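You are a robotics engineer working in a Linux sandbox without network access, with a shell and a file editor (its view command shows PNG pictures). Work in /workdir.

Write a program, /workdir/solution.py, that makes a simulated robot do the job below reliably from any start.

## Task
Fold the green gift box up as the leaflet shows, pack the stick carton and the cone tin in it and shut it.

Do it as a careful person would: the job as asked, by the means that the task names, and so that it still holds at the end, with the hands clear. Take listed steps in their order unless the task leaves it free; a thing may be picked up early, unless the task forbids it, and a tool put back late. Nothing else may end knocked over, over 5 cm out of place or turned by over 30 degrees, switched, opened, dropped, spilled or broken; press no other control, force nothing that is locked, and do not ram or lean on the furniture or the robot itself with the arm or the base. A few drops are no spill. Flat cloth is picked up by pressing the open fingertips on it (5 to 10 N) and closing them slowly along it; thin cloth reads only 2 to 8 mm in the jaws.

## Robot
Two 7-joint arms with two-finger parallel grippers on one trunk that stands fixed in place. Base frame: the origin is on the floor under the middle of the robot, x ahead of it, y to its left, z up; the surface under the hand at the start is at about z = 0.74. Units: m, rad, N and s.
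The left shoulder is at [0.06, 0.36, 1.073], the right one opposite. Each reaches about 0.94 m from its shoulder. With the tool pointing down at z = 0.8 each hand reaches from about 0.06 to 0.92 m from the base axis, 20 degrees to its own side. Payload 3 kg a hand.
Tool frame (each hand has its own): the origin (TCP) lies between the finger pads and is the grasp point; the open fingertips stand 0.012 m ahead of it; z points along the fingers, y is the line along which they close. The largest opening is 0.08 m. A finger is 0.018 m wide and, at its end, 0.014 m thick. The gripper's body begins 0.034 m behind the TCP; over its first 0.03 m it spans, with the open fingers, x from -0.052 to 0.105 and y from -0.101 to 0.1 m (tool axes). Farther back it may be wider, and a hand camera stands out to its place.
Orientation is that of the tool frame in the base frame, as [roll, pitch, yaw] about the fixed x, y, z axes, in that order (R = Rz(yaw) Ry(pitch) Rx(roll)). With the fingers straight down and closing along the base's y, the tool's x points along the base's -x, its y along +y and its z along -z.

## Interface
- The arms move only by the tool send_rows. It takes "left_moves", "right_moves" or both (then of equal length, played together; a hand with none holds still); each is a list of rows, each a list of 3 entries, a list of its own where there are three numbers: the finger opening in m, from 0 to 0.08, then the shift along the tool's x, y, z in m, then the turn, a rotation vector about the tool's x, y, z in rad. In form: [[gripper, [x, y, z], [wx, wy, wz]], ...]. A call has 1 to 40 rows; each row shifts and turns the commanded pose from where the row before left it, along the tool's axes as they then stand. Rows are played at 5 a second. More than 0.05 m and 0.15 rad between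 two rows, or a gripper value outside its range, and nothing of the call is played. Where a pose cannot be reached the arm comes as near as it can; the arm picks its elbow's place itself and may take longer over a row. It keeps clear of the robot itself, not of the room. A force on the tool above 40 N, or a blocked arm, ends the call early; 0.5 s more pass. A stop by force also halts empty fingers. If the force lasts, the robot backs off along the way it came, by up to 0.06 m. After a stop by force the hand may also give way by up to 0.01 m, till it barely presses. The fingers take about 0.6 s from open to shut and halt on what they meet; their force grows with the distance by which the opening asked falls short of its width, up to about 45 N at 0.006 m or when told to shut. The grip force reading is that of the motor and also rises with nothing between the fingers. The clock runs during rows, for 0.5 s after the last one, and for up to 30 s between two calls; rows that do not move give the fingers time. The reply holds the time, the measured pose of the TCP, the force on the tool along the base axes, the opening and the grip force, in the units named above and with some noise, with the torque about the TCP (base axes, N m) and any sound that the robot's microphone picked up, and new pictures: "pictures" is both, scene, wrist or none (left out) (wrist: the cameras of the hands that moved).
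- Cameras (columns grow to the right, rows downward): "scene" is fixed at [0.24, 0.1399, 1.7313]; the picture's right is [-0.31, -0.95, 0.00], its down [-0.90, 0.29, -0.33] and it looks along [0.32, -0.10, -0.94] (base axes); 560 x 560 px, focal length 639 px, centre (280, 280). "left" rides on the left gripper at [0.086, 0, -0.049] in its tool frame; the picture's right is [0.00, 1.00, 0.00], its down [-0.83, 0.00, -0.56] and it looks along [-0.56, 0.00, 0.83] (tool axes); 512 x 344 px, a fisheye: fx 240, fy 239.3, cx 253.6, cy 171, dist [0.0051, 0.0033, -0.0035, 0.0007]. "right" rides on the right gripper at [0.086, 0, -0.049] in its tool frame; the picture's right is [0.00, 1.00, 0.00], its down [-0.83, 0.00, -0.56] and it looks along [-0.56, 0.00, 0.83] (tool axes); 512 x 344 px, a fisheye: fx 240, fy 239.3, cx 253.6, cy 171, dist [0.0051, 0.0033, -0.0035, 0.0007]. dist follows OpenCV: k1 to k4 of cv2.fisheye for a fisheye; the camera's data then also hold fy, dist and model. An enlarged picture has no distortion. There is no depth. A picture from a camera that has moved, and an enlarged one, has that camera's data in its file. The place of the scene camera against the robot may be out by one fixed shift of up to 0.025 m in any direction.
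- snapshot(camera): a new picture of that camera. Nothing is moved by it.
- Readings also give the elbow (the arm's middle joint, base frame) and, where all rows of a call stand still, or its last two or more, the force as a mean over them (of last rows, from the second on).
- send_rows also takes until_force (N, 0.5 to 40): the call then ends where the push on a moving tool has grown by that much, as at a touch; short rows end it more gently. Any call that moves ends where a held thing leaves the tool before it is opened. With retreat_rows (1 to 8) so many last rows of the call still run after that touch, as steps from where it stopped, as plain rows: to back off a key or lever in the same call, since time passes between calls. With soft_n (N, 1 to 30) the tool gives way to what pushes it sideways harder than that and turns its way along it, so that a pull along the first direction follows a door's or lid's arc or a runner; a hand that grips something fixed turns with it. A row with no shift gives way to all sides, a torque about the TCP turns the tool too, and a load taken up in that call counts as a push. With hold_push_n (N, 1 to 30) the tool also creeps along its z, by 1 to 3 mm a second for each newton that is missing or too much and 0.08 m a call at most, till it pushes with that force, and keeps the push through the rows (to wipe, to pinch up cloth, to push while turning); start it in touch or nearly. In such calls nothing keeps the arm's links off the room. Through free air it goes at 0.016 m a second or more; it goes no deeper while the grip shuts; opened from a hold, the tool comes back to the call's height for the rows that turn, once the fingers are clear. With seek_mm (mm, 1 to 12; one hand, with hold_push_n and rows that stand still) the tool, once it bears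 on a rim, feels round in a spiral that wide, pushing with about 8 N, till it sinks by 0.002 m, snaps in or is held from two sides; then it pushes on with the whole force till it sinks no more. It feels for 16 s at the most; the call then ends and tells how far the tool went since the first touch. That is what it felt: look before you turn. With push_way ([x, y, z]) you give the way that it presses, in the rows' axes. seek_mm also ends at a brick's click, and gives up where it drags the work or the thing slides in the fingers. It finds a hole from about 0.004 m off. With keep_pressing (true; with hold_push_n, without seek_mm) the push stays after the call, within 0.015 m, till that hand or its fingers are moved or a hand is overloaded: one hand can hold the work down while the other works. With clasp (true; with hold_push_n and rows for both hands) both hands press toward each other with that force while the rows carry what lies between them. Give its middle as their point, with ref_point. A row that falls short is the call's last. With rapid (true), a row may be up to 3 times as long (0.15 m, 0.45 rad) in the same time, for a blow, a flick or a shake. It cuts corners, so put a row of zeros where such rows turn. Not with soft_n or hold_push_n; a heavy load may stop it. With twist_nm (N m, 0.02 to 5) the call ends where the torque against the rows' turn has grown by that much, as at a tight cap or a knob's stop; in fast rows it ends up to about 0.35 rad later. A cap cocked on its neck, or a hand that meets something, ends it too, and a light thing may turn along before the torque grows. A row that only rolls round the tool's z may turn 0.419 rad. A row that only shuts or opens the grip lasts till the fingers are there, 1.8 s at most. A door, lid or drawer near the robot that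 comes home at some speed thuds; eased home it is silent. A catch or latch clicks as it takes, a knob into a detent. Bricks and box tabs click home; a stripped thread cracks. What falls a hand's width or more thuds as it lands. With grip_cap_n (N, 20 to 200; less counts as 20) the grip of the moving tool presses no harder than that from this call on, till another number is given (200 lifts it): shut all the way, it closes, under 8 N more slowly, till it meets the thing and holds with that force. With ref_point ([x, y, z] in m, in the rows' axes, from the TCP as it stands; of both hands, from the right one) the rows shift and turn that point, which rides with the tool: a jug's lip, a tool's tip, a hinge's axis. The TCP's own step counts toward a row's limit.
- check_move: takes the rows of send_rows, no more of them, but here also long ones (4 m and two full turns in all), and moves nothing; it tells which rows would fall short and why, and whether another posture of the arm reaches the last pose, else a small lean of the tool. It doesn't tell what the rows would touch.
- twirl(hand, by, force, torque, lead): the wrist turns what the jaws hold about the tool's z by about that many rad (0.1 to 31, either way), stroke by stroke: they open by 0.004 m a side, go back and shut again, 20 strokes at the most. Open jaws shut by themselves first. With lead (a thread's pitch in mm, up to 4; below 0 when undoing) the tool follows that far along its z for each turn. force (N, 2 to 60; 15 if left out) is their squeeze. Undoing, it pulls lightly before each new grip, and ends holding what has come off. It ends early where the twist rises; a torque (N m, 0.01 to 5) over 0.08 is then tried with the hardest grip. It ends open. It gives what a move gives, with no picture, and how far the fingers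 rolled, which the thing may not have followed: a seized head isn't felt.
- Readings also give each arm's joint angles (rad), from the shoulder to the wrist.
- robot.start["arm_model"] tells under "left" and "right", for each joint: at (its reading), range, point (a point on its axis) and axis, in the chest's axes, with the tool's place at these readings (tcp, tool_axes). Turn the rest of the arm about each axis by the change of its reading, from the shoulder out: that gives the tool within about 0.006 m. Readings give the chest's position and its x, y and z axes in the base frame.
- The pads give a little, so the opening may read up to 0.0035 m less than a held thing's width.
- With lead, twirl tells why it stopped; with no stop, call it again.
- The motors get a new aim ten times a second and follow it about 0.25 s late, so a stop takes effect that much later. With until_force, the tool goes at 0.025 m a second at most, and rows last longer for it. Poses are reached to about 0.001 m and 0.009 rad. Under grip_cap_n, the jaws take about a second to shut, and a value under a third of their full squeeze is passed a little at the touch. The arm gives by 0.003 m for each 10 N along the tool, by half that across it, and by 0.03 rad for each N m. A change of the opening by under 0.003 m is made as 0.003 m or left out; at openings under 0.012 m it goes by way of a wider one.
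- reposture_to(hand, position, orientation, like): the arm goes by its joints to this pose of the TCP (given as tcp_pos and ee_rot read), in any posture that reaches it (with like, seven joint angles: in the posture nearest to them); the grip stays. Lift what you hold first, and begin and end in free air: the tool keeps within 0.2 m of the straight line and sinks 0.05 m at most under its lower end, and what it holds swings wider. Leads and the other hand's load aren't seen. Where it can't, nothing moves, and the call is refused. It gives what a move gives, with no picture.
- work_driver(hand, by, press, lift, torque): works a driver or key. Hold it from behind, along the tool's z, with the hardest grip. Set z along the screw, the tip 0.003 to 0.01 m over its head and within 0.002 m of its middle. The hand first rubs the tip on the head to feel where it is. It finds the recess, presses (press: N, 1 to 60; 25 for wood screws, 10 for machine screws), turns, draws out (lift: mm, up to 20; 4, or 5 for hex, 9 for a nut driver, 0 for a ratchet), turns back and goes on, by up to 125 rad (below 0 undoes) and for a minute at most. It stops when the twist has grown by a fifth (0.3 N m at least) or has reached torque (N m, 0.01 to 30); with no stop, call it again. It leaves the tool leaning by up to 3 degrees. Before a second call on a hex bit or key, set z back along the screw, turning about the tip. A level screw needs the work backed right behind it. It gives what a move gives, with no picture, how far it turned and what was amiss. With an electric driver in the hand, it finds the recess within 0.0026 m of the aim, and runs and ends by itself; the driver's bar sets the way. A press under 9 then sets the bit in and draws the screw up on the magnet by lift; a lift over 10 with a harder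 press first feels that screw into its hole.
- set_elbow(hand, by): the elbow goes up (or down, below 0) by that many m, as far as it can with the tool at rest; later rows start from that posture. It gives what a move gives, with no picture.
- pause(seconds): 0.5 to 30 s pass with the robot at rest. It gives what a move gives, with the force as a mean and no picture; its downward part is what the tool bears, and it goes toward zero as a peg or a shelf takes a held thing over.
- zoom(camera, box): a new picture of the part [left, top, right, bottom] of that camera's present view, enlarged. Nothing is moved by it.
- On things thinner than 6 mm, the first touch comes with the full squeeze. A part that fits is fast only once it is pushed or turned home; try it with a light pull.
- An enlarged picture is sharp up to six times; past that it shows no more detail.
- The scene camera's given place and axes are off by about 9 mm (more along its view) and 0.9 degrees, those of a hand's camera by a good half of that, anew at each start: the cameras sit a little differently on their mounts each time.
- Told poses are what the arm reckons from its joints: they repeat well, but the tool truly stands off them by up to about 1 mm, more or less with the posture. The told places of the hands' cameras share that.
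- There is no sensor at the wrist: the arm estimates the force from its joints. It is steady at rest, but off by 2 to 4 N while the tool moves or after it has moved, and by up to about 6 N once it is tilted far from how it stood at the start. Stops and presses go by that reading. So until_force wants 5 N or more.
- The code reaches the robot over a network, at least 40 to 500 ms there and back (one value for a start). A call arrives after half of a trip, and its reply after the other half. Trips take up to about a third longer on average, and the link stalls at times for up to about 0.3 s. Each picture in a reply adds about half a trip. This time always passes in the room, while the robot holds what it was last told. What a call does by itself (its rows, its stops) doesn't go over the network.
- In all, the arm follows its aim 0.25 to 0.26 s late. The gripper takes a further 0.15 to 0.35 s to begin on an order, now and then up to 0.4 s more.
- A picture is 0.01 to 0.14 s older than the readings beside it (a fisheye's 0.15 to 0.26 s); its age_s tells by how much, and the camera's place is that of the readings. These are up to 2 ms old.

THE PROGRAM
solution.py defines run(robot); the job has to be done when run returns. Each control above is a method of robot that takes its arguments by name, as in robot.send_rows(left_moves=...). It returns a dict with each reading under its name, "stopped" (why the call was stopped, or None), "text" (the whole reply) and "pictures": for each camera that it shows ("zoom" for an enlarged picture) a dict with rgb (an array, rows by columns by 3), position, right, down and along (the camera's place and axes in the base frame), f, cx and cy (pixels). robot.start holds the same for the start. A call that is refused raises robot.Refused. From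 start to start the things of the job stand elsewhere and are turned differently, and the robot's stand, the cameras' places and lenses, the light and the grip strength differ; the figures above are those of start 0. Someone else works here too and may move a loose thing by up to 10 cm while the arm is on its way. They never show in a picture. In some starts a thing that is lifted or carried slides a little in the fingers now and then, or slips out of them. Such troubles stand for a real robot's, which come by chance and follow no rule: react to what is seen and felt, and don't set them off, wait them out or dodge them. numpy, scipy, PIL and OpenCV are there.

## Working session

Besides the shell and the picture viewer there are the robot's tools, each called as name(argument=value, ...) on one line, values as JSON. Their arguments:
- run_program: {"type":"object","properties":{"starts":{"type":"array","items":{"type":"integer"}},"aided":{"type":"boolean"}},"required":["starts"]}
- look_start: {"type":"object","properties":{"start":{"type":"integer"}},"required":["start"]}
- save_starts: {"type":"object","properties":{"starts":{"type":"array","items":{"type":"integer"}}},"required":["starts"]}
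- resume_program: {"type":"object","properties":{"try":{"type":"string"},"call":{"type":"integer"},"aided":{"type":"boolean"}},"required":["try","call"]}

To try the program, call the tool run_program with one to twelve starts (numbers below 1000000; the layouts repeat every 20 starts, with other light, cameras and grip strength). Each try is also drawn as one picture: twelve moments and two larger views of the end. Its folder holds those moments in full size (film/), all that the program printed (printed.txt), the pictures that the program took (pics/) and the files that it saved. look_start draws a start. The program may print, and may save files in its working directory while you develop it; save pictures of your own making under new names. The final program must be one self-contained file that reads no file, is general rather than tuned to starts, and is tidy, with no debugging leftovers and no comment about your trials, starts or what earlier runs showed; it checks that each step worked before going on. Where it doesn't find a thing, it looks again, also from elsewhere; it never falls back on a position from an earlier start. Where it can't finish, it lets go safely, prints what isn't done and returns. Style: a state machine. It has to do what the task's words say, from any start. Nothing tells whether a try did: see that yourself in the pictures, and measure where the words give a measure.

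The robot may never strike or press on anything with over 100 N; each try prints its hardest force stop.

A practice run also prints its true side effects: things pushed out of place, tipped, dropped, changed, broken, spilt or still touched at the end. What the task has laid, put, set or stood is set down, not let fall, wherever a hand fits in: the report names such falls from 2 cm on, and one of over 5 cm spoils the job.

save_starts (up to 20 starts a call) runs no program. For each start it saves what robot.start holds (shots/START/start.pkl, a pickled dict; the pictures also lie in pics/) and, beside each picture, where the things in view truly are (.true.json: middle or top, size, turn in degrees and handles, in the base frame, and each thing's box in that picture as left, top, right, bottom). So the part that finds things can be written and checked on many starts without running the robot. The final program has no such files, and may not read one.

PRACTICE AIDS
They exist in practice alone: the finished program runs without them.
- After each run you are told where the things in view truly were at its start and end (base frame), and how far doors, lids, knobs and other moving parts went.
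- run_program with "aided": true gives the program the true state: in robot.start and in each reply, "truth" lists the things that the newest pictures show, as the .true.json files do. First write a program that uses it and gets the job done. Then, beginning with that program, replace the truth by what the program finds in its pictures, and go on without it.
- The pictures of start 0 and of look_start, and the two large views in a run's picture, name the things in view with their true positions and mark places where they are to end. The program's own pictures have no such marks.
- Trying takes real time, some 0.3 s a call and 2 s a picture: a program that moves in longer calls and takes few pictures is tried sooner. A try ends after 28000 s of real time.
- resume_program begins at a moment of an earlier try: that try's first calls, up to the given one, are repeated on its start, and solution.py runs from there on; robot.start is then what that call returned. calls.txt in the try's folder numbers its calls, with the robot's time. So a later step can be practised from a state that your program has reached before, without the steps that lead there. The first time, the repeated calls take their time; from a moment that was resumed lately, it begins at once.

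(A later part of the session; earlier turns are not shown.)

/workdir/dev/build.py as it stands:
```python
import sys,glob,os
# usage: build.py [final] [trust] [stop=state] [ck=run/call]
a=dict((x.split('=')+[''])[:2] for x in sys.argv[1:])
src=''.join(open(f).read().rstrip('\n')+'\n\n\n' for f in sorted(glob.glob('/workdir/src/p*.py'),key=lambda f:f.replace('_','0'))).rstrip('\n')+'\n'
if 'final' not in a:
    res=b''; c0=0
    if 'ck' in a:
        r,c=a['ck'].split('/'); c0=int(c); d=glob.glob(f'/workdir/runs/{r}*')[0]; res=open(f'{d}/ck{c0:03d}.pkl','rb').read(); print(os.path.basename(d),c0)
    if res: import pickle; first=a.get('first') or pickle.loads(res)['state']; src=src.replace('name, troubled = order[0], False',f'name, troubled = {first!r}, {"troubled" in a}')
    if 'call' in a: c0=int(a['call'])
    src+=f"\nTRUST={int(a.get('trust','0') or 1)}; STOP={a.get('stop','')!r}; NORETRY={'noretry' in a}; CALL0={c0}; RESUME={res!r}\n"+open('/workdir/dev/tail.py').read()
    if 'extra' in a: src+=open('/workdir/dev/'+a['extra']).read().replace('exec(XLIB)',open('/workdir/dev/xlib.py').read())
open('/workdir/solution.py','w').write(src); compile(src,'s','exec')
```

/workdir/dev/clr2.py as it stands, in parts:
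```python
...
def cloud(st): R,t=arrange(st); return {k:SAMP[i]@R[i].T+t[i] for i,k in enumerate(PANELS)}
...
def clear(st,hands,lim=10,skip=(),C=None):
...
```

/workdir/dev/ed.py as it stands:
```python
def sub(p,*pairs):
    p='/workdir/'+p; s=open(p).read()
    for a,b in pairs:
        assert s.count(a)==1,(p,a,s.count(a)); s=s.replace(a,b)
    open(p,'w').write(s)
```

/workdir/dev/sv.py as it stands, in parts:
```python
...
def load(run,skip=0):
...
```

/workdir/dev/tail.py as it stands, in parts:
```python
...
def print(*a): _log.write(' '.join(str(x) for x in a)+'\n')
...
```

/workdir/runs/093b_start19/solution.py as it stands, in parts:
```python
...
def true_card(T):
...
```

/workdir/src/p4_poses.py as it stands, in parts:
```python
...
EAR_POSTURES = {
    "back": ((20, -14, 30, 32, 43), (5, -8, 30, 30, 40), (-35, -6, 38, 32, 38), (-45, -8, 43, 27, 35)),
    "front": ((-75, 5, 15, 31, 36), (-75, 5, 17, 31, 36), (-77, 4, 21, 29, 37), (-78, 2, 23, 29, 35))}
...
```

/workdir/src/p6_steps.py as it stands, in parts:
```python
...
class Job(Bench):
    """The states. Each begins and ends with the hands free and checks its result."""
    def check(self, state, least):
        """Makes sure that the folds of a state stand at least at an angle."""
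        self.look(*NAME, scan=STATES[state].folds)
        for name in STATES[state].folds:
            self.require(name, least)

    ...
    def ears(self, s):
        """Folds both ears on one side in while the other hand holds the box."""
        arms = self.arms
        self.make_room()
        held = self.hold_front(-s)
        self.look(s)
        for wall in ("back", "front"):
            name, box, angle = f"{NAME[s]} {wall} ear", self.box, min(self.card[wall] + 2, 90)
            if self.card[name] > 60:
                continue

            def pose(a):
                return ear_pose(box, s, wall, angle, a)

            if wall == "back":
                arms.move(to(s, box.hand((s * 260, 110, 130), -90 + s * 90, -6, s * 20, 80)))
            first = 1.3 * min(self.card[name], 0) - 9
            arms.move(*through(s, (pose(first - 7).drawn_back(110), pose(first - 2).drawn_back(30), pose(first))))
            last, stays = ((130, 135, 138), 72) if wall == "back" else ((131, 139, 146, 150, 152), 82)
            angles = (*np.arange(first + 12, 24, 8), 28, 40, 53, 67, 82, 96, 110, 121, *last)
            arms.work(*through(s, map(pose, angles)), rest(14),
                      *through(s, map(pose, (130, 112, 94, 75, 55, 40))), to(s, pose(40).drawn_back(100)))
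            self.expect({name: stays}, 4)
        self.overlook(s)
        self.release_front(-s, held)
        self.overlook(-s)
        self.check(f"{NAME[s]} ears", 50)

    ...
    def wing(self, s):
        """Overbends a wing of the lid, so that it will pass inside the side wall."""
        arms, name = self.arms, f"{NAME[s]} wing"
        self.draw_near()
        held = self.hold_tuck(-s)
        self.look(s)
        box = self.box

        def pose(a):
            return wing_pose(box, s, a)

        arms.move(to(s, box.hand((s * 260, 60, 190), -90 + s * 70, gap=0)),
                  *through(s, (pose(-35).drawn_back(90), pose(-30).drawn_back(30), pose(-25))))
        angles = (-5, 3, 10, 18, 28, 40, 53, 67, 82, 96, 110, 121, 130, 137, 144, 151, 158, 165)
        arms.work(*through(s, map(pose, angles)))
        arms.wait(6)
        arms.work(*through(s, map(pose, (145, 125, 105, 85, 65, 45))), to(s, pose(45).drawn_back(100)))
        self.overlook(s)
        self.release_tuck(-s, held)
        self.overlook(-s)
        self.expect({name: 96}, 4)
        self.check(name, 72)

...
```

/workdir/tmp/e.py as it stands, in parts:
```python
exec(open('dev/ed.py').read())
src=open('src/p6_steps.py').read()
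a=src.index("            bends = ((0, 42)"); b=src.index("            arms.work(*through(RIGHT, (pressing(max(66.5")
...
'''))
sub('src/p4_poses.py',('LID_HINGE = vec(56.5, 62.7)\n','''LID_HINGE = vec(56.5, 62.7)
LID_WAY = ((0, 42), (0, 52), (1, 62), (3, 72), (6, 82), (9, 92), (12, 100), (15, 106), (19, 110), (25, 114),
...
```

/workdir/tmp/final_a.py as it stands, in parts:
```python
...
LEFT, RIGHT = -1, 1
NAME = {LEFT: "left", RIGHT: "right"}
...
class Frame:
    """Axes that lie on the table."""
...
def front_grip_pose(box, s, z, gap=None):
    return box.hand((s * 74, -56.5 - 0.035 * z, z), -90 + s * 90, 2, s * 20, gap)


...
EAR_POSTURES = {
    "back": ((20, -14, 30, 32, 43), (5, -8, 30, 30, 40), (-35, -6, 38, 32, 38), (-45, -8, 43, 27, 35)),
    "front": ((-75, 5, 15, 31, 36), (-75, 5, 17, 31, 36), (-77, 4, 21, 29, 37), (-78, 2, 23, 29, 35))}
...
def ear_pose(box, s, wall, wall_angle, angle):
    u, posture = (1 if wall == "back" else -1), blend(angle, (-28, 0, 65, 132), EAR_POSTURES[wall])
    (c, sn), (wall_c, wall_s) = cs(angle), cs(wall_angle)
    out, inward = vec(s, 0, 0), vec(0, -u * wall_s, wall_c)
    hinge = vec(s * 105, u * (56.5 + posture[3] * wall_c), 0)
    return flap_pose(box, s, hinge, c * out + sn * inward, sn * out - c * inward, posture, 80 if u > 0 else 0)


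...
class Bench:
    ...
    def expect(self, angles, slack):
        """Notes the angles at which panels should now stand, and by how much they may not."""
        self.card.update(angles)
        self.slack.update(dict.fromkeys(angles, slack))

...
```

```bash
cd /workdir; python3 - <<'E'
import glob,pickle,re
for d in sorted(glob.glob('runs/11[157]_start*')):
    L=open(d+'/log.txt').read()
    out={}
    for f in sorted(glob.glob(d+'/look*.pkl')):
        k=pickle.load(open(f,'rb'))
        if k['state'] in('left side','right side'):
            s=k['state'].split()[0]; t=k['truth']
            if s not in out and f'{s} back ear' in t and f'{s} front ear' in t: out[s]=(round(t[f'{s} back ear']),round(t[f'{s} front ear']),round(t.get('back',0)))
    print(d[5:],out,re.findall(r'\n(\w+) side: ',L))
E
ls dev
```

```text
111_start40 {} []
111_start41 {} []
111_start43 {} []
111_start45 {} []
111_start46 {} ['left']
111_start47 {} []
111_start48 {} []
111_start53 {} []
111_start55 {} []
111_start56 {} []
111_start57 {} []
111_start59 {} []
115_start100 {} []
115_start102 {} ['left']
115_start103 {} []
115_start104 {} []
115_start106 {} []
115_start109 {} []
115_start110 {} []
115_start111 {} []
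115_start112 {} []
115_start114 {} []
115_start117 {} []
115_start118 {} []
117_start127 {'left': (73, 82, 0), 'right': (69, 82, 0)} []
117_start128 {'left': (72, 82, 0), 'right': (71, 82, 0)} []
117_start129 {'left': (76, 84, 0), 'right': (71, 84, 0)} []
a1.py
a2.py
a3.py
a4.py
a5.py
a6.py
build.py
c1.py
c10.py
c11.py
c2.py
c3.py
c4.py
c5.py
c6.py
c7.py
c8.py
c9.py
clr.py
clr2.py
dry.py
e1.py
e10.py
e11.py
e12.py
e13.py
e14.py
e15.py
e16.py
e17.py
e18.py
e19.py
e2.py
e20.py
e21.py
e22.py
e23.py
e24.py
e25.py
e26.py
e27.py
e28.py
e29.py
e3.py
e30.py
e31.py
e32.py
e33.py
e34.py
e35.py
e36.py
e37.py
e38.py
e4.py
e5.py
e6.py
e7.py
e8.py
e9.py
ed.py
i1.py
i2.py
i3.py
i4.py
i5.py
i6.py
i7.py
i8.py
items.py
k1.py
k2.py
k3.py
k4.py
k5.py
kin.py
lg.sh
lib.py
lib2.py
lk.py
ll.sh
mk.sh
model.py
probe_lift.py
rect.py
res.sh
s10.py
s2.py
s2.sh
s3.py
s4.py
s5.py
s6.py
s7.py
s8.py
s9.py
sheet.py
sl.sh
st.py
sv.py
t1.py
tail.py
top.py
top2.py
v1.py
v2.py
v3.py
v4.py
v5.py
v6.py
v7.py
v8.py
vt.py
x1.py
xlib.py
y1.py
y2.py
y3.py
y4.py
z1.py
z2.py
z3.py
z4.py
```

```bash
cd /workdir; wc -l dev/clr.py dev/clr2.py dev/xlib.py; cat dev/clr.py | head -70; head -50 dev/clr2.py; grep -l "EAR\|ear_pose" dev/*.py; sed -n 1,212p src/p1_geom.py | grep -n "ear\|class Frame\|def hand\|def tool\|def attitude" 
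```

```text
  76 dev/clr.py
  53 dev/clr2.py
  25 dev/xlib.py
 154 total
import numpy as np, os, sys
os.chdir('/workdir/tmp')
for f in ('lib.py','lib2.py','model.py','st.py','s2.py'): exec(open('/workdir/dev/'+f).read())
import builtins; print=builtins.print
def _samples(P,step=3.):
    P=np.array(P,float); out=[]
    for a,c in zip(P,np.roll(P,-1,0)):
        n=max(1,int(np.linalg.norm(c-a)/step)); out+=[a+(c-a)*i/n for i in range(n)]
    lo,hi=P.min(0),P.max(0); C=P.astype(np.float32)
    out+=[V(x,y) for x in np.arange(lo[0],hi[0],5) for y in np.arange(lo[1],hi[1],5) if cv2.pointPolygonTest(C,(float(x),float(y)),False)>0]
    return np.c_[np.array(out),np.full(len(out),1.5)]
SAMP={k:_samples(v[3]) for k,v in PANELS.items()}
def cloud(ang): return {k:SAMP[k]@R.T+t for k,(R,t) in placed(ang).items()}
def boxes(w):
    h=w/2; o={'body':(-19.5,19.5,-101,101,-110,-34),'nub':(-52,-28,-16,16,-85,-43),'cam':(76,106,-14,14,-80,-46),'grip':(-24,24,-88,88,-158,-110)}
    for s,n in ((1,'+'),(-1,'-')):
        a=sorted((s*h,s*(h+14))); o['tip'+n]=(-9,9,a[0],a[1],-6,12)
        a=sorted((s*(h+8),s*(h+19))); o['mid'+n]=(-10,10,a[0],a[1],-20,-6)
        a=sorted((s*(h+5),s*(h+24))); o['up'+n]=(-10.5,10.5,a[0],a[1],-34,-20)
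    return o
def caps(P,h,B):
    p,R=B.inv(P[0]),B.R.T@P[1]; sh=R.T@(B.inv(V(0.06,-0.36*SG[h],1.073))-p); d=V(sh[0],sh[1],0); d/=np.linalg.norm(d)
    j=V(0,0,-207)+88*d
    return {'stalk':(V(22,0,-92),V(80,0,-68),7),'wrist':(V(0,0,-150),V(0,0,-250),47),'j6':(j,j+V(0,0,-5),62)}
def sdf(P,h,B,pts):
    p,R=B.inv(P[0]),B.R.T@P[1]; q=(pts-p)@R; o={}
    for k,b in boxes((P[2] or 0)*1000).items():
        b=np.array(b).reshape(3,2); d=np.abs(q-b.mean(1))-(b[:,1]-b[:,0])/2
        o[k]=(np.linalg.norm(np.maximum(d,0),axis=1)+np.minimum(d.max(1),0)).min()
    for k,(a,c,r) in caps(P,h,B).items():
        t=np.clip((q-a)@(c-a)/((c-a)@(c-a)),0,1); o[k]=(np.linalg.norm(q-a-t[:,None]*(c-a),axis=1)-r).min()
    return o
_sph=np.random.default_rng(0).normal(size=(150,3)); _sph/=np.linalg.norm(_sph,axis=1)[:,None]
_hp={}
def handpts(P,h,B):
    p,R=B.inv(P[0]),B.R.T@P[1]; w=round((P[2] or 0)*1000)
    if w not in _hp:
        o={}
        for k,b in boxes(w).items():
            g=[np.linspace(b[2*i],b[2*i+1],max(2,int((b[2*i+1]-b[2*i])/7)+1)) for i in range(3)]
            G=np.stack(np.meshgrid(*g),-1).reshape(-1,3); m=np.zeros(len(G),bool)
            for i in range(3): m|=(G[:,i]==b[2*i])|(G[:,i]==b[2*i+1])
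            o[k]=G[m]
        _hp[w]=o
    o=dict(_hp[w])
    for k,(a,c,r) in caps(P,h,B).items(): o[k]=np.concatenate([a+(c-a)*t+r*_sph for t in (0,.5,1)])
    return {k:v@R.T+p for k,v in o.items()}
def clear(B,ang,hands,lim=10,skip=(),extra=None):
    C=cloud(ang); out=[]
    if extra: C.update(extra)
    for h,P in hands.items():
        for k,pts in C.items():
            for part,d in sdf(P,h,B,pts).items():
                d-=1.5
                if d<lim and not any((k==a or a=='*') and part.startswith(c) for a,c in skip): out.append((d,f'{h[0]}.{part}/{k}'))
        for part,pts in handpts(P,h,B).items():
            if pts[:,2].min()<lim and part[:3] not in('tip',): out.append((pts[:,2].min(),f'{h[0]}.{part}/table'))
    if len(hands)==2:
        for k,pts in handpts(hands['left'],'left',B).items():
            for part,d in sdf(hands['right'],'right',B,pts).items():
                if d<lim+(25 if k in('wrist','j6') and part in('wrist','j6') else 0): out.append((d,f'l.{k}/r.{part}'))
    return sorted(out)
def pc(tag,*a,n=6,**k): print(tag,' '.join(f'{s}={d:.0f}' for d,s in clear(*a,**k)[:n]))
def draw(B,ang,hands,S=1.1,size=460):
    ims=[]
    for A in (np.array([[1,0,0],[0,-1,0]]),np.array([[1,0,0],[0,0,-1]]),np.array([[0,1,0],[0,0,-1]])):
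        im=np.full((size*3//4,size,3),255,np.uint8); c=V(size/2,size*0.4 if A[1,1] else size*0.72)
        for h,P in hands.items():
            for k,pts in handpts(P,h,B).items():
                cv2.polylines(im,[cv2.convexHull((pts@A.T*S+c).astype(np.int32))],True,(200,0,0) if h=='left' else (0,0,220),1)
import glob,builtins
for f in ('p1_geom.py','p2_vision.py','p2b_things.py','p3_arms.py','p4_poses.py'): exec(open('/workdir/src/'+f).read())
np.set_printoptions(precision=1,suppress=True,linewidth=170)
def _samp(P):
    e=along_outline(P,3.)[0]; lo,hi=P.min(0),P.max(0); C=P.astype(np.float32)
    f=[(x,y) for x in np.arange(lo[0],hi[0],5) for y in np.arange(lo[1],hi[1],5) if cv2.pointPolygonTest(C,(float(x),float(y)),False)>0]
    q=np.vstack([e,P,f]); return np.c_[q,np.full(len(q),1.5)]
SAMP=[_samp(p.corners) for p in PANELS.values()]
def cloud(st): R,t=arrange(st); return {k:SAMP[i]@R[i].T+t[i] for i,k in enumerate(PANELS)}
def boxes(w):
    h=w/2; o={'body':(-19.5,19.5,-101,101,-110,-34),'nub':(-52,-28,-16,16,-85,-43),'cam':(76,106,-14,14,-80,-46),'grip':(-24,24,-88,88,-158,-110)}
    for s,n in ((1,'+'),(-1,'-')):
        a=sorted((s*h,s*(h+14))); o['tip'+n]=(-9,9,a[0],a[1],-6,12)
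        a=sorted((s*(h+8),s*(h+19))); o['mid'+n]=(-10,10,a[0],a[1],-20,-6)
        a=sorted((s*(h+5),s*(h+24))); o['up'+n]=(-10.5,10.5,a[0],a[1],-34,-20)
    return {k:np.array(b,float).reshape(3,2) for k,b in o.items()}
def caps(P,s):
    sh=(SHOULDER[s]-P.p)@P.R; j=vec(0,0,-207)+88*unit(sh*(1,1,0))
    return {'stalk':(vec(22,0,-92),vec(80,0,-68),7),'wrist':(vec(0,0,-150),vec(0,0,-250),47),'j6':(j,j+vec(0,0,-5),62)}
def sdf(P,s,pts):
    q=(pts-P.p)@P.R; o={}
    for k,b in boxes(P.gap or 0).items():
        d=np.abs(q-b.mean(1))-(b[:,1]-b[:,0])/2; o[k]=(np.linalg.norm(np.maximum(d,0),axis=1)+np.minimum(d.max(1),0)).min()
    for k,(a,c,r) in caps(P,s).items():
        t=np.clip((q-a)@(c-a)/((c-a)@(c-a)),0,1); o[k]=(np.linalg.norm(q-a-t[:,None]*(c-a),axis=1)-r).min()
    return o
_sph=unit(np.random.default_rng(0).normal(size=(150,3))); _hp={}
def handpts(P,s):
    w=round(P.gap or 0)
    if w not in _hp:
        o={}
        for k,b in boxes(w).items():
            G=np.stack(np.meshgrid(*[np.linspace(*b[i],max(2,int((b[i,1]-b[i,0])/7)+1)) for i in range(3)]),-1).reshape(-1,3)
            o[k]=G[((G==b[:,0])|(G==b[:,1])).any(1)]
        _hp[w]=o
    o=dict(_hp[w])
    for k,(a,c,r) in caps(P,s).items(): o[k]=np.concatenate([a+(c-a)*t+r*_sph for t in (0,.5,1)])
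    return {k:v@P.R.T+P.p for k,v in o.items()}
def clear(st,hands,lim=10,skip=(),C=None):
    C=C or cloud(st); out=[]
    for s,P in hands.items():
        for k,pts in C.items():
            if np.linalg.norm(pts-P.p,axis=1).min()>260: continue
            for part,d in sdf(P,s,pts).items():
                if d-1.5<lim and not any((k==a or a=='*') and part.startswith(c) for a,c in skip): out.append((d-1.5,f'{NAME[s][0]}.{part}/{k}'))
        for part,pts in handpts(P,s).items():
            if pts[:,2].min()<lim and part[:3]!='tip': out.append((pts[:,2].min(),f'{NAME[s][0]}.{part}/table'))
    if len(hands)==2:
        for k,pts in handpts(hands[LEFT],LEFT).items():
            for part,d in sdf(hands[RIGHT],RIGHT,pts).items():
dev/c1.py
dev/c4.py
dev/c6.py
dev/k1.py
dev/k2.py
dev/k4.py
dev/model.py
dev/s3.py
dev/t1.py
dev/top.py
dev/v3.py
74:def attitude(camera=-90.0, fwd=0.0, side=0.0):
79:class Frame:
91:    def tool(self, tips, axes, gap=None):
95:    def hand(self, point, camera=-90.0, fwd=0.0, side=0.0, gap=None, touch=(0, 0)):
121:    ear = [(105, 59.5), (153.5, 59.5), (157, 63), (157, 99.5), (132, 113.3), (105, 115)]
135:                ("front ear", "front", 105, _mirror(ear, 1, -1)),
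136:                ("back ear", "back", 105, ear),
```

```bash
cd /workdir; sed -n 20,175p src/p1_geom.py
```

```text
class Trouble(Exception):
    """A step did not go as it should."""


# ---------------------------------------------------------------- geometry

def vec(*values):
    return np.array(values, float)


def cs(angle):
    return np.array([np.cos(np.radians(angle)), np.sin(np.radians(angle))])


def wrap(angle, period=360.0):
    return (angle + period / 2) % period - period / 2


def turn(x=0.0, y=0.0, z=0.0):
    """The rotation by a rotation vector."""
    return cv2.Rodrigues(np.radians(vec(x, y, z)))[0]


def unit(v):
    return v / np.linalg.norm(v, axis=-1, keepdims=True)


def along_outline(corners, step):
    """Evenly spaced points round a polygon, and the direction of the outline at each."""
    points, ways = [], []
    for a, b in zip(corners, np.roll(corners, -1, axis=0)):
        n = max(1, round(np.linalg.norm(b - a) / step))
        points += [a + (b - a) * (i + 0.5) / n for i in range(n)]
        ways += [unit(b - a)] * n
    return np.array(points), np.array(ways)


class Pose(namedtuple("Pose", "p R gap")):
    """A tool's place, axes and opening; a gap of None keeps the opening."""

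    def moved(self, shift):
        return self._replace(p=self.p + shift)

    def raised(self, height):
        return self.moved(vec(0, 0, height))

    def drawn_back(self, length):
        return self.moved(-length * self.R[:, 2])

    def opened(self, gap):
        return self._replace(gap=gap)


def attitude(camera=-90.0, fwd=0.0, side=0.0):
    """Fingers down with the camera at an azimuth, then leaning towards -Y and towards +X."""
    return turn(x=fwd) @ turn(y=side) @ turn(z=camera) @ np.diag([1.0, -1.0, -1.0])


class Frame:
    """Axes that lie on the table."""

    def __init__(self, x=0.0, y=0.0, yaw=0.0):
        self.o, self.yaw, self.R = vec(x, y, 0), yaw, turn(z=yaw)

    def world(self, *point):
        return self.o + self.R @ vec(*point)

    def local(self, point):
        return (point - self.o) @ self.R

    def tool(self, tips, axes, gap=None):
        """The pose that has the middle of the fingertips at a point."""
        return Pose(self.world(*(vec(*tips) - 12 * axes[:, 2])), self.R @ axes, gap)

    def hand(self, point, camera=-90.0, fwd=0.0, side=0.0, gap=None, touch=(0, 0)):
        """The same for the spot of the fingertips that lies `touch` off their middle."""
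        tips = vec(*point) - turn(x=fwd) @ turn(y=side) @ vec(*touch, 0)
        return self.tool(tips, attitude(camera, fwd, side), gap)


WORLD = Frame()
FACING = Frame(yaw=-90)


# ---------------------------------------------------------------- the card

Panel = namedtuple("Panel", "parent hinge outward corners")
CARD = 3.0
SLOT = (-240, -120)


def _mirror(corners, sx, sy=1):
    return [(sx * x, sy * y) for x, y in corners]


def _symmetric(corners, sx, sy):
    return corners + _mirror(corners, sx, sy)[::-1]


def _panels():
    ear = [(105, 59.5), (153.5, 59.5), (157, 63), (157, 99.5), (132, 113.3), (105, 115)]
    wing = [(97, 120), (110.8, 122.4), (123, 129.7), (133, 140), (141.3, 151.7), (149.8, 165.5),
            (149, 201.5), (97, 220)]
    tuck = [(92.4, 227.5), (92.4, 257.6), (90.6, 266.8), (85.4, 274.6), (77.6, 279.8), (68.4, 281.6)]
    front = [(105, -56.5), (105, -116.7), (10.5, -116.7), (7.4, -109.3), (2, -106.4)]
    panels = {
        "base": Panel(None, (0, 56.5), (0, -1), _symmetric([(108.2, -56.5), (108.2, 56.5)], -1, 1)),
        "front": Panel("base", (0, -56.5), (0, -1), _symmetric(front, -1, 1)),
        "back": Panel("base", (0, 56.5), (0, 1), _symmetric([(105, 56.5), (105, 117.7)], -1, 1)),
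        "lid": Panel("back", (0, 117.7), (0, 1), _symmetric([(97, 117.7), (97, 227.5)], -1, 1)),
        "tuck": Panel("lid", (0, 227.5), (0, 1), _symmetric(tuck, -1, 1)),
    }
    for s, side in NAME.items():
        for name, parent, x, corners in (
                ("front ear", "front", 105, _mirror(ear, 1, -1)),
                ("back ear", "back", 105, ear),
                ("wing", "lid", 97, wing),
                ("outer", "base", 108.2, _symmetric([(108.2, 57.8), (169.4, 57.8)], 1, -1)),
                ("top", f"{side} outer", 169.4, _symmetric([(169.4, 55), (176.1, 55)], 1, -1)),
                ("inner", f"{side} top", 176.1, _symmetric([(176.1, 53.8), (234.5, 50.7)], 1, -1))):
            panels[f"{side} {name}"] = Panel(parent, (s * x, 0), (s, 0), _mirror(corners, s))
    for name, panel in panels.items():
        corners = np.array(panel.corners, np.float32)
        if cv2.contourArea(corners, oriented=True) < 0:
            corners = corners[::-1]
        panels[name] = panel._replace(corners=corners.astype(float))
    return panels


PANELS = _panels()


def _panel_map():
    """Which panel lies at each square millimetre of the flat card."""
    image = np.full((410, 480), -1, np.int32)
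    for i, panel in enumerate(PANELS.values()):
        cv2.fillPoly(image, [np.round(16 * (panel.corners - SLOT)).astype(np.int32)], i, shift=4)
    return image


PANEL_MAP = _panel_map()


def panel_at(xy):
    ij = np.round(np.nan_to_num(xy - SLOT, nan=-1)).clip(0, (479, 409)).astype(int)
    return PANEL_MAP[ij[:, 1], ij[:, 0]]


def _samples():
    """Points on the panels' outlines and on their faces, each with its panel's number."""
    edges = []
    for i, panel in enumerate(PANELS.values()):
        xy, way = along_outline(panel.corners, 5.0)
        out = np.c_[way[:, 1], -way[:, 0]]
        neighbour = panel_at(xy + 1.5 * out)
```

```bash
cd /workdir; sed -n 50,60p dev/clr2.py; cat > dev/ear1.py <<'E'
exec(open('/workdir/dev/clr2.py').read())
B=Frame(480,60,-90)
for s in (RIGHT,):
  for a in (110,121,130,138,145,150,155):
    st={'x':480,'y':60,'yaw':-90,'front':90,'back':86,f'{NAME[s]} back ear':a,f'{NAME[s]} front ear':-25,f'{NAME[-s]} front ear':-25,f'{NAME[-s]} back ear':-8}
    H={s:ear_pose(B,s,'back',88,a),-s:front_grip_pose(B,-s,25,3)}
    print(a,' '.join(f'{k}={d:.0f}' for d,k in clear(st,H,12,skip=[('front','tip')])[:9]))
E
python3 dev/ear1.py
```

```text
            for part,d in sdf(hands[RIGHT],RIGHT,pts).items():
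                if d<lim+(25 if k in('wrist','j6') and part in('wrist','j6') else 0): out.append((d,f'l.{k}/r.{part}'))
    return sorted(out)
def pc(tag,*a,n=6,**k): print(tag,'; '.join(f'{s}={d:.0f}' for d,s in clear(*a,**k)[:n]))
110 l.body/front=-1 l.body/left front ear=1 r.tip-/right back ear=1 l.up+/front=3 l.mid+/front=6 l.up+/left front ear=6 l.up-/front=7 l.up-/left front ear=9 l.mid-/front=9
121 l.body/front=-1 l.body/left front ear=1 r.tip-/right back ear=1 l.up+/front=3 l.mid+/front=6 l.up+/left front ear=6 l.up-/front=7 l.up-/left front ear=9 l.mid-/front=9
130 l.body/front=-1 l.body/left front ear=1 r.tip-/right back ear=1 l.up+/front=3 l.mid+/front=6 l.up+/left front ear=6 l.up-/front=7 r.body/right wing=7 r.mid-/right back ear=8
138 l.body/front=-1 l.body/left front ear=1 r.tip-/right back ear=1 l.up+/front=3 r.body/right wing=4 l.mid+/front=6 l.up+/left front ear=6 r.mid-/right back ear=7 l.up-/front=7
145 l.body/front=-1 l.body/left front ear=1 r.tip-/right back ear=1 r.body/right wing=1 l.up+/front=3 r.mid-/right back ear=5 r.grip/right wing=6 r.body/right back ear=6 l.mid+/front=6
150 r.body/right wing=-1 l.body/front=-1 l.body/left front ear=1 r.tip-/right back ear=1 l.up+/front=3 r.grip/right wing=3 r.body/right back ear=3 r.body/back=3 r.mid-/right back ear=4
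155 r.body/right wing=-4 l.body/front=-1 r.grip/right wing=0 r.body/right back ear=0 r.body/back=1 l.body/left front ear=1 r.tip-/right back ear=1 r.nub/right wing=3 r.mid-/right back ear=3
```

```bash
cd /workdir; cat > dev/ear2.py <<'E'
exec(open('/workdir/dev/clr2.py').read())
import itertools
B=Frame(480,60,-90); s=RIGHT; a=151
st={'x':480,'y':60,'yaw':-90,'front':91,'back':87,f'{NAME[s]} back ear':a,f'{NAME[s]} front ear':-28,f'{NAME[-s]} front ear':-25,f'{NAME[-s]} back ear':-8}
C=cloud(st); res=[]
for cam,fwd,side,z,r in itertools.product((-45,-52,-58),(-8,-4,0),(43,46),(27,),(35,38)):
    EAR_POSTURES['back']=EAR_POSTURES['back'][:3]+((cam,fwd,side,z,r),)
    c=clear(st,{s:ear_pose(B,s,'back',89,a)},14,skip=[('right back ear','tip')],C=C)
    res.append((c[0][0],(cam,fwd,side,z,r),' '.join(f'{k}={d:.0f}' for d,k in c[:5])))
for r in sorted(res)[::-1][:14]: print(*r[1:])
E
python3 dev/ear2.py
```

```text
(-52, -4, 43, 27, 35) r.body/right wing=1 r.cam/right front ear=2 r.nub/lid=3 r.nub/right wing=3 r.mid-/right back ear=5
(-45, -8, 46, 27, 35) r.body/right wing=1 r.nub/right wing=3 r.nub/lid=3 r.mid-/right back ear=4 r.body/right back ear=4
(-52, -4, 43, 27, 38) r.cam/right front ear=0 r.body/right wing=1 r.body/right back ear=4 r.body/back=4 r.nub/right wing=4
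(-45, -8, 46, 27, 38) r.body/right wing=0 r.body/back=3 r.body/right back ear=3 r.cam/right front ear=3 r.mid-/right back ear=4
(-52, -4, 46, 27, 35) r.cam/right front ear=0 r.nub/right wing=3 r.nub/lid=3 r.body/right wing=4 r.mid-/right back ear=5
(-45, -4, 43, 27, 35) r.body/right wing=-0 r.cam/right front ear=1 r.body/back=4 r.body/right back ear=4 r.mid-/right back ear=4
(-45, -4, 43, 27, 38) r.body/right wing=-0 r.cam/right front ear=-0 r.body/right back ear=3 r.body/back=3 r.grip/right wing=4
(-45, -4, 46, 27, 35) r.cam/right front ear=-1 r.body/right wing=3 r.mid-/right back ear=5 r.body/right back ear=5 r.body/back=5
(-52, -4, 46, 27, 38) r.cam/right front ear=-2 r.body/right wing=4 r.nub/lid=4 r.nub/right wing=4 r.mid-/right back ear=5
(-58, -4, 46, 27, 38) r.nub/right wing=-2 r.nub/lid=-1 r.cam/right front ear=1 r.body/right wing=5 r.mid-/right back ear=5
(-58, -4, 43, 27, 38) r.nub/lid=-2 r.nub/right wing=-1 r.cam/right front ear=3 r.body/right wing=3 r.grip/right wing=5
(-58, 0, 43, 27, 35) r.cam/right front ear=-2 r.nub/lid=3 r.nub/right wing=3 r.body/right wing=5 r.mid-/right back ear=6
(-45, -8, 43, 27, 35) r.body/right wing=-2 r.grip/right wing=1 r.body/right back ear=2 r.body/back=2 r.nub/right wing=2
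(-52, -8, 46, 27, 38) r.nub/right wing=-2 r.nub/lid=-2 r.body/right wing=1 r.body/back=4 r.grip/right wing=4
```

```bash
cd /workdir; python3 - <<'E'
exec(open('dev/ed.py').read())
sub('src/p4_poses.py',('(-35, -6, 38, 32, 38), (-45, -8, 43, 27, 35)),','(-35, -6, 38, 32, 38), (-47, -7, 44, 27, 35)),'))
sub('src/p6_steps.py',('''            last, stays = ((130, 135, 138), 72) if wall == "back" else ((131, 139, 146, 150, 152), 82)
            angles = (*np.arange(first + 12, 24, 8), 28, 40, 53, 67, 82, 96, 110, 121, *last)
''','''            angles = (*np.arange(first + 12, 24, 8), 28, 40, 53, 67, 82, 96, 110, 121, 131, 139, 146, 150, 152)
'''),('self.expect({name: stays}, 4)','self.expect({name: 81}, 4)'))
E
grep -h "lw=\|rw=" runs/11[15]_start*/log.txt | grep -o "lw=nan/[0-9]*" | sed 's/.*\///' | sort -n | uniq -c | tr '\n' ';'; echo; grep -h "rw=" runs/11[15]_start*/log.txt | grep -o "rw=nan/[0-9]*" | sed 's/.*\///' | sort -n | uniq -c | tr '\n' ';'; cat dev/lk.py; python3 dev/lk.py 117_start128/243; grep -n "def follow_card" -A50 src/p2_vision.py
```

```text
      1 82;      1 84;      1 85;      1 86;      2 88;      1 91;      3 92;      1 93;      1 95;      2 96;      2 97;      3 98;      1 99;      2 101;      1 102;
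      3 92;      3 96;      5 97;      3 98;      4 99;      1 100;      3 101;      1 103;exec(open('/workdir/dev/vt.py').read())
import pickle
def getlook(spec):
    run,n=spec.split('/'); f=glob.glob(f'/workdir/runs/{run}*/look{int(n):03d}.pkl')[0]; d=pickle.load(open(f,'rb'))
    d['views']=[View(p,s,{k:Pose(*h) for k,h in hs.items()}) for p,s,hs in d['pics']]
    d['true']={**d['prior'],**d['truth']}
    return d
if __name__=='__main__':
    ims=[]
    for spec in sys.argv[1:]:
        d=getlook(spec); 
        for v in d['views']:
            ims.append(overlay(v,d['true'],2 if len(sys.argv)<4 else 1.5)); print(spec,v.side,'%.2f'%agreement([v],d['true']),support([v],d['true']))
    sheet(ims)
117_start128/243 -1 0.93 (np.int64(154), np.int64(165))
117_start128/243 1 0.80 (np.int64(155), np.int64(194))
267:def follow_card(views, state, slack, scan):
268-    """The card's state in new views, also where the card has been pushed meanwhile."""
269-    wobble = camera_doubt([view.side for view in views], 0.7, 0.7)
270-    doubt = {"x": 8, "y": 8, "yaw": 3, **slack, **wobble}
271-    best, to_beat, trial = None, 0.6, state
272-    for attempt in range(3 if scan else 2):
273-        if attempt:
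274-            folds = {name: angle for name, angle in trial.items() if name in PANELS and attempt > 1}
275-            trial = search_card(views, {**state, **folds}, 140, 45)
276-        if scan:
277-            trial = fit_card(views, trial, doubt, (10, 6, 4))
278-            for name, (low, high) in scan.items():
279-                trial = scan_fold(views, trial, name, low, high)
280-        trial = fit_card(views, trial, doubt)
281-        share = agreement(views, trial)
282-        if share > to_beat:
283-            best, to_beat = trial, share + 0.08
284-        if to_beat > 0.88:
285-            break
286-    if not best:
287-        raise Trouble("the box was not seen clearly")
288-    return {**best, **{key: state[key] for key in wobble}}
289-
290-
```

View /workdir/tmp/sheet.png

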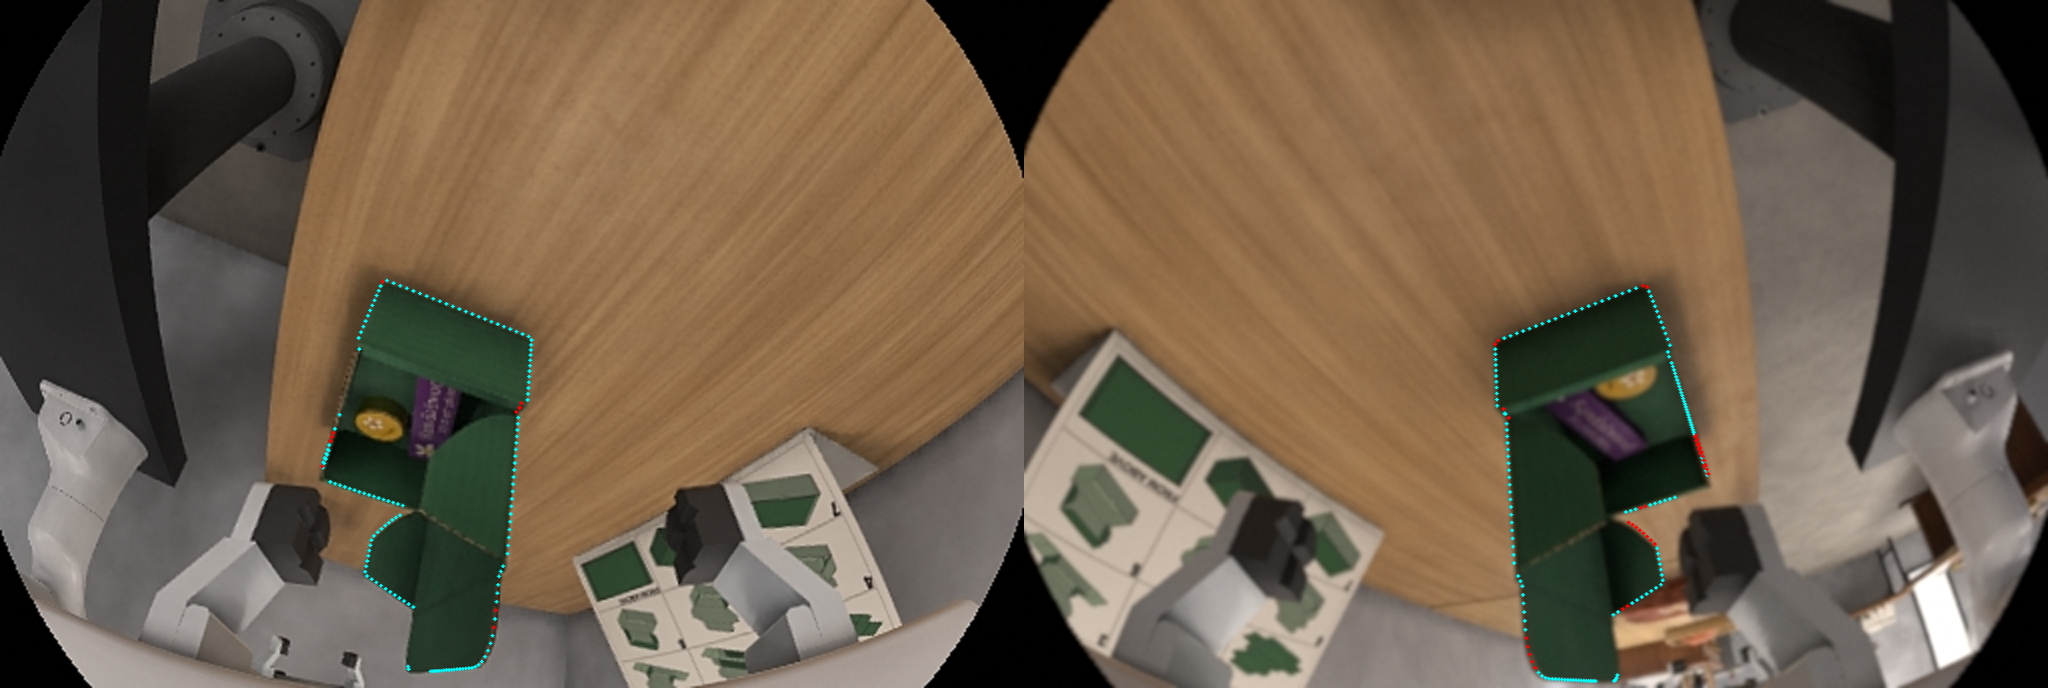

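```bash
cd /workdir; python3 - <<'E'
exec(open('dev/ed.py').read())
sub('src/p6_steps.py',('self.check(name, 72)','self.check(name, 60)'))
E
cat > dev/x2.py <<'E'

_ls=Job.lift_side
def _lift(self,s,held):
    _ls(self,s,held); spy=self.arms.robot; spy.T={}; spy.snapshot(camera=NAME[s]); spy.snapshot(camera='scene'); t=true_card(spy.T)
    print('  lifted',NAME[s],{k:round(t.get(k,np.nan),1) for k in [f'{NAME[s]} {p}' for p in('outer','top','inner','back ear','front ear')]+['back','front','lid']})
Job.lift_side=_lift
E
python3 dev/build.py stop=tin extra=x2.py && python3 -m py_compile solution.py && echo ok
```

```text
ok
```

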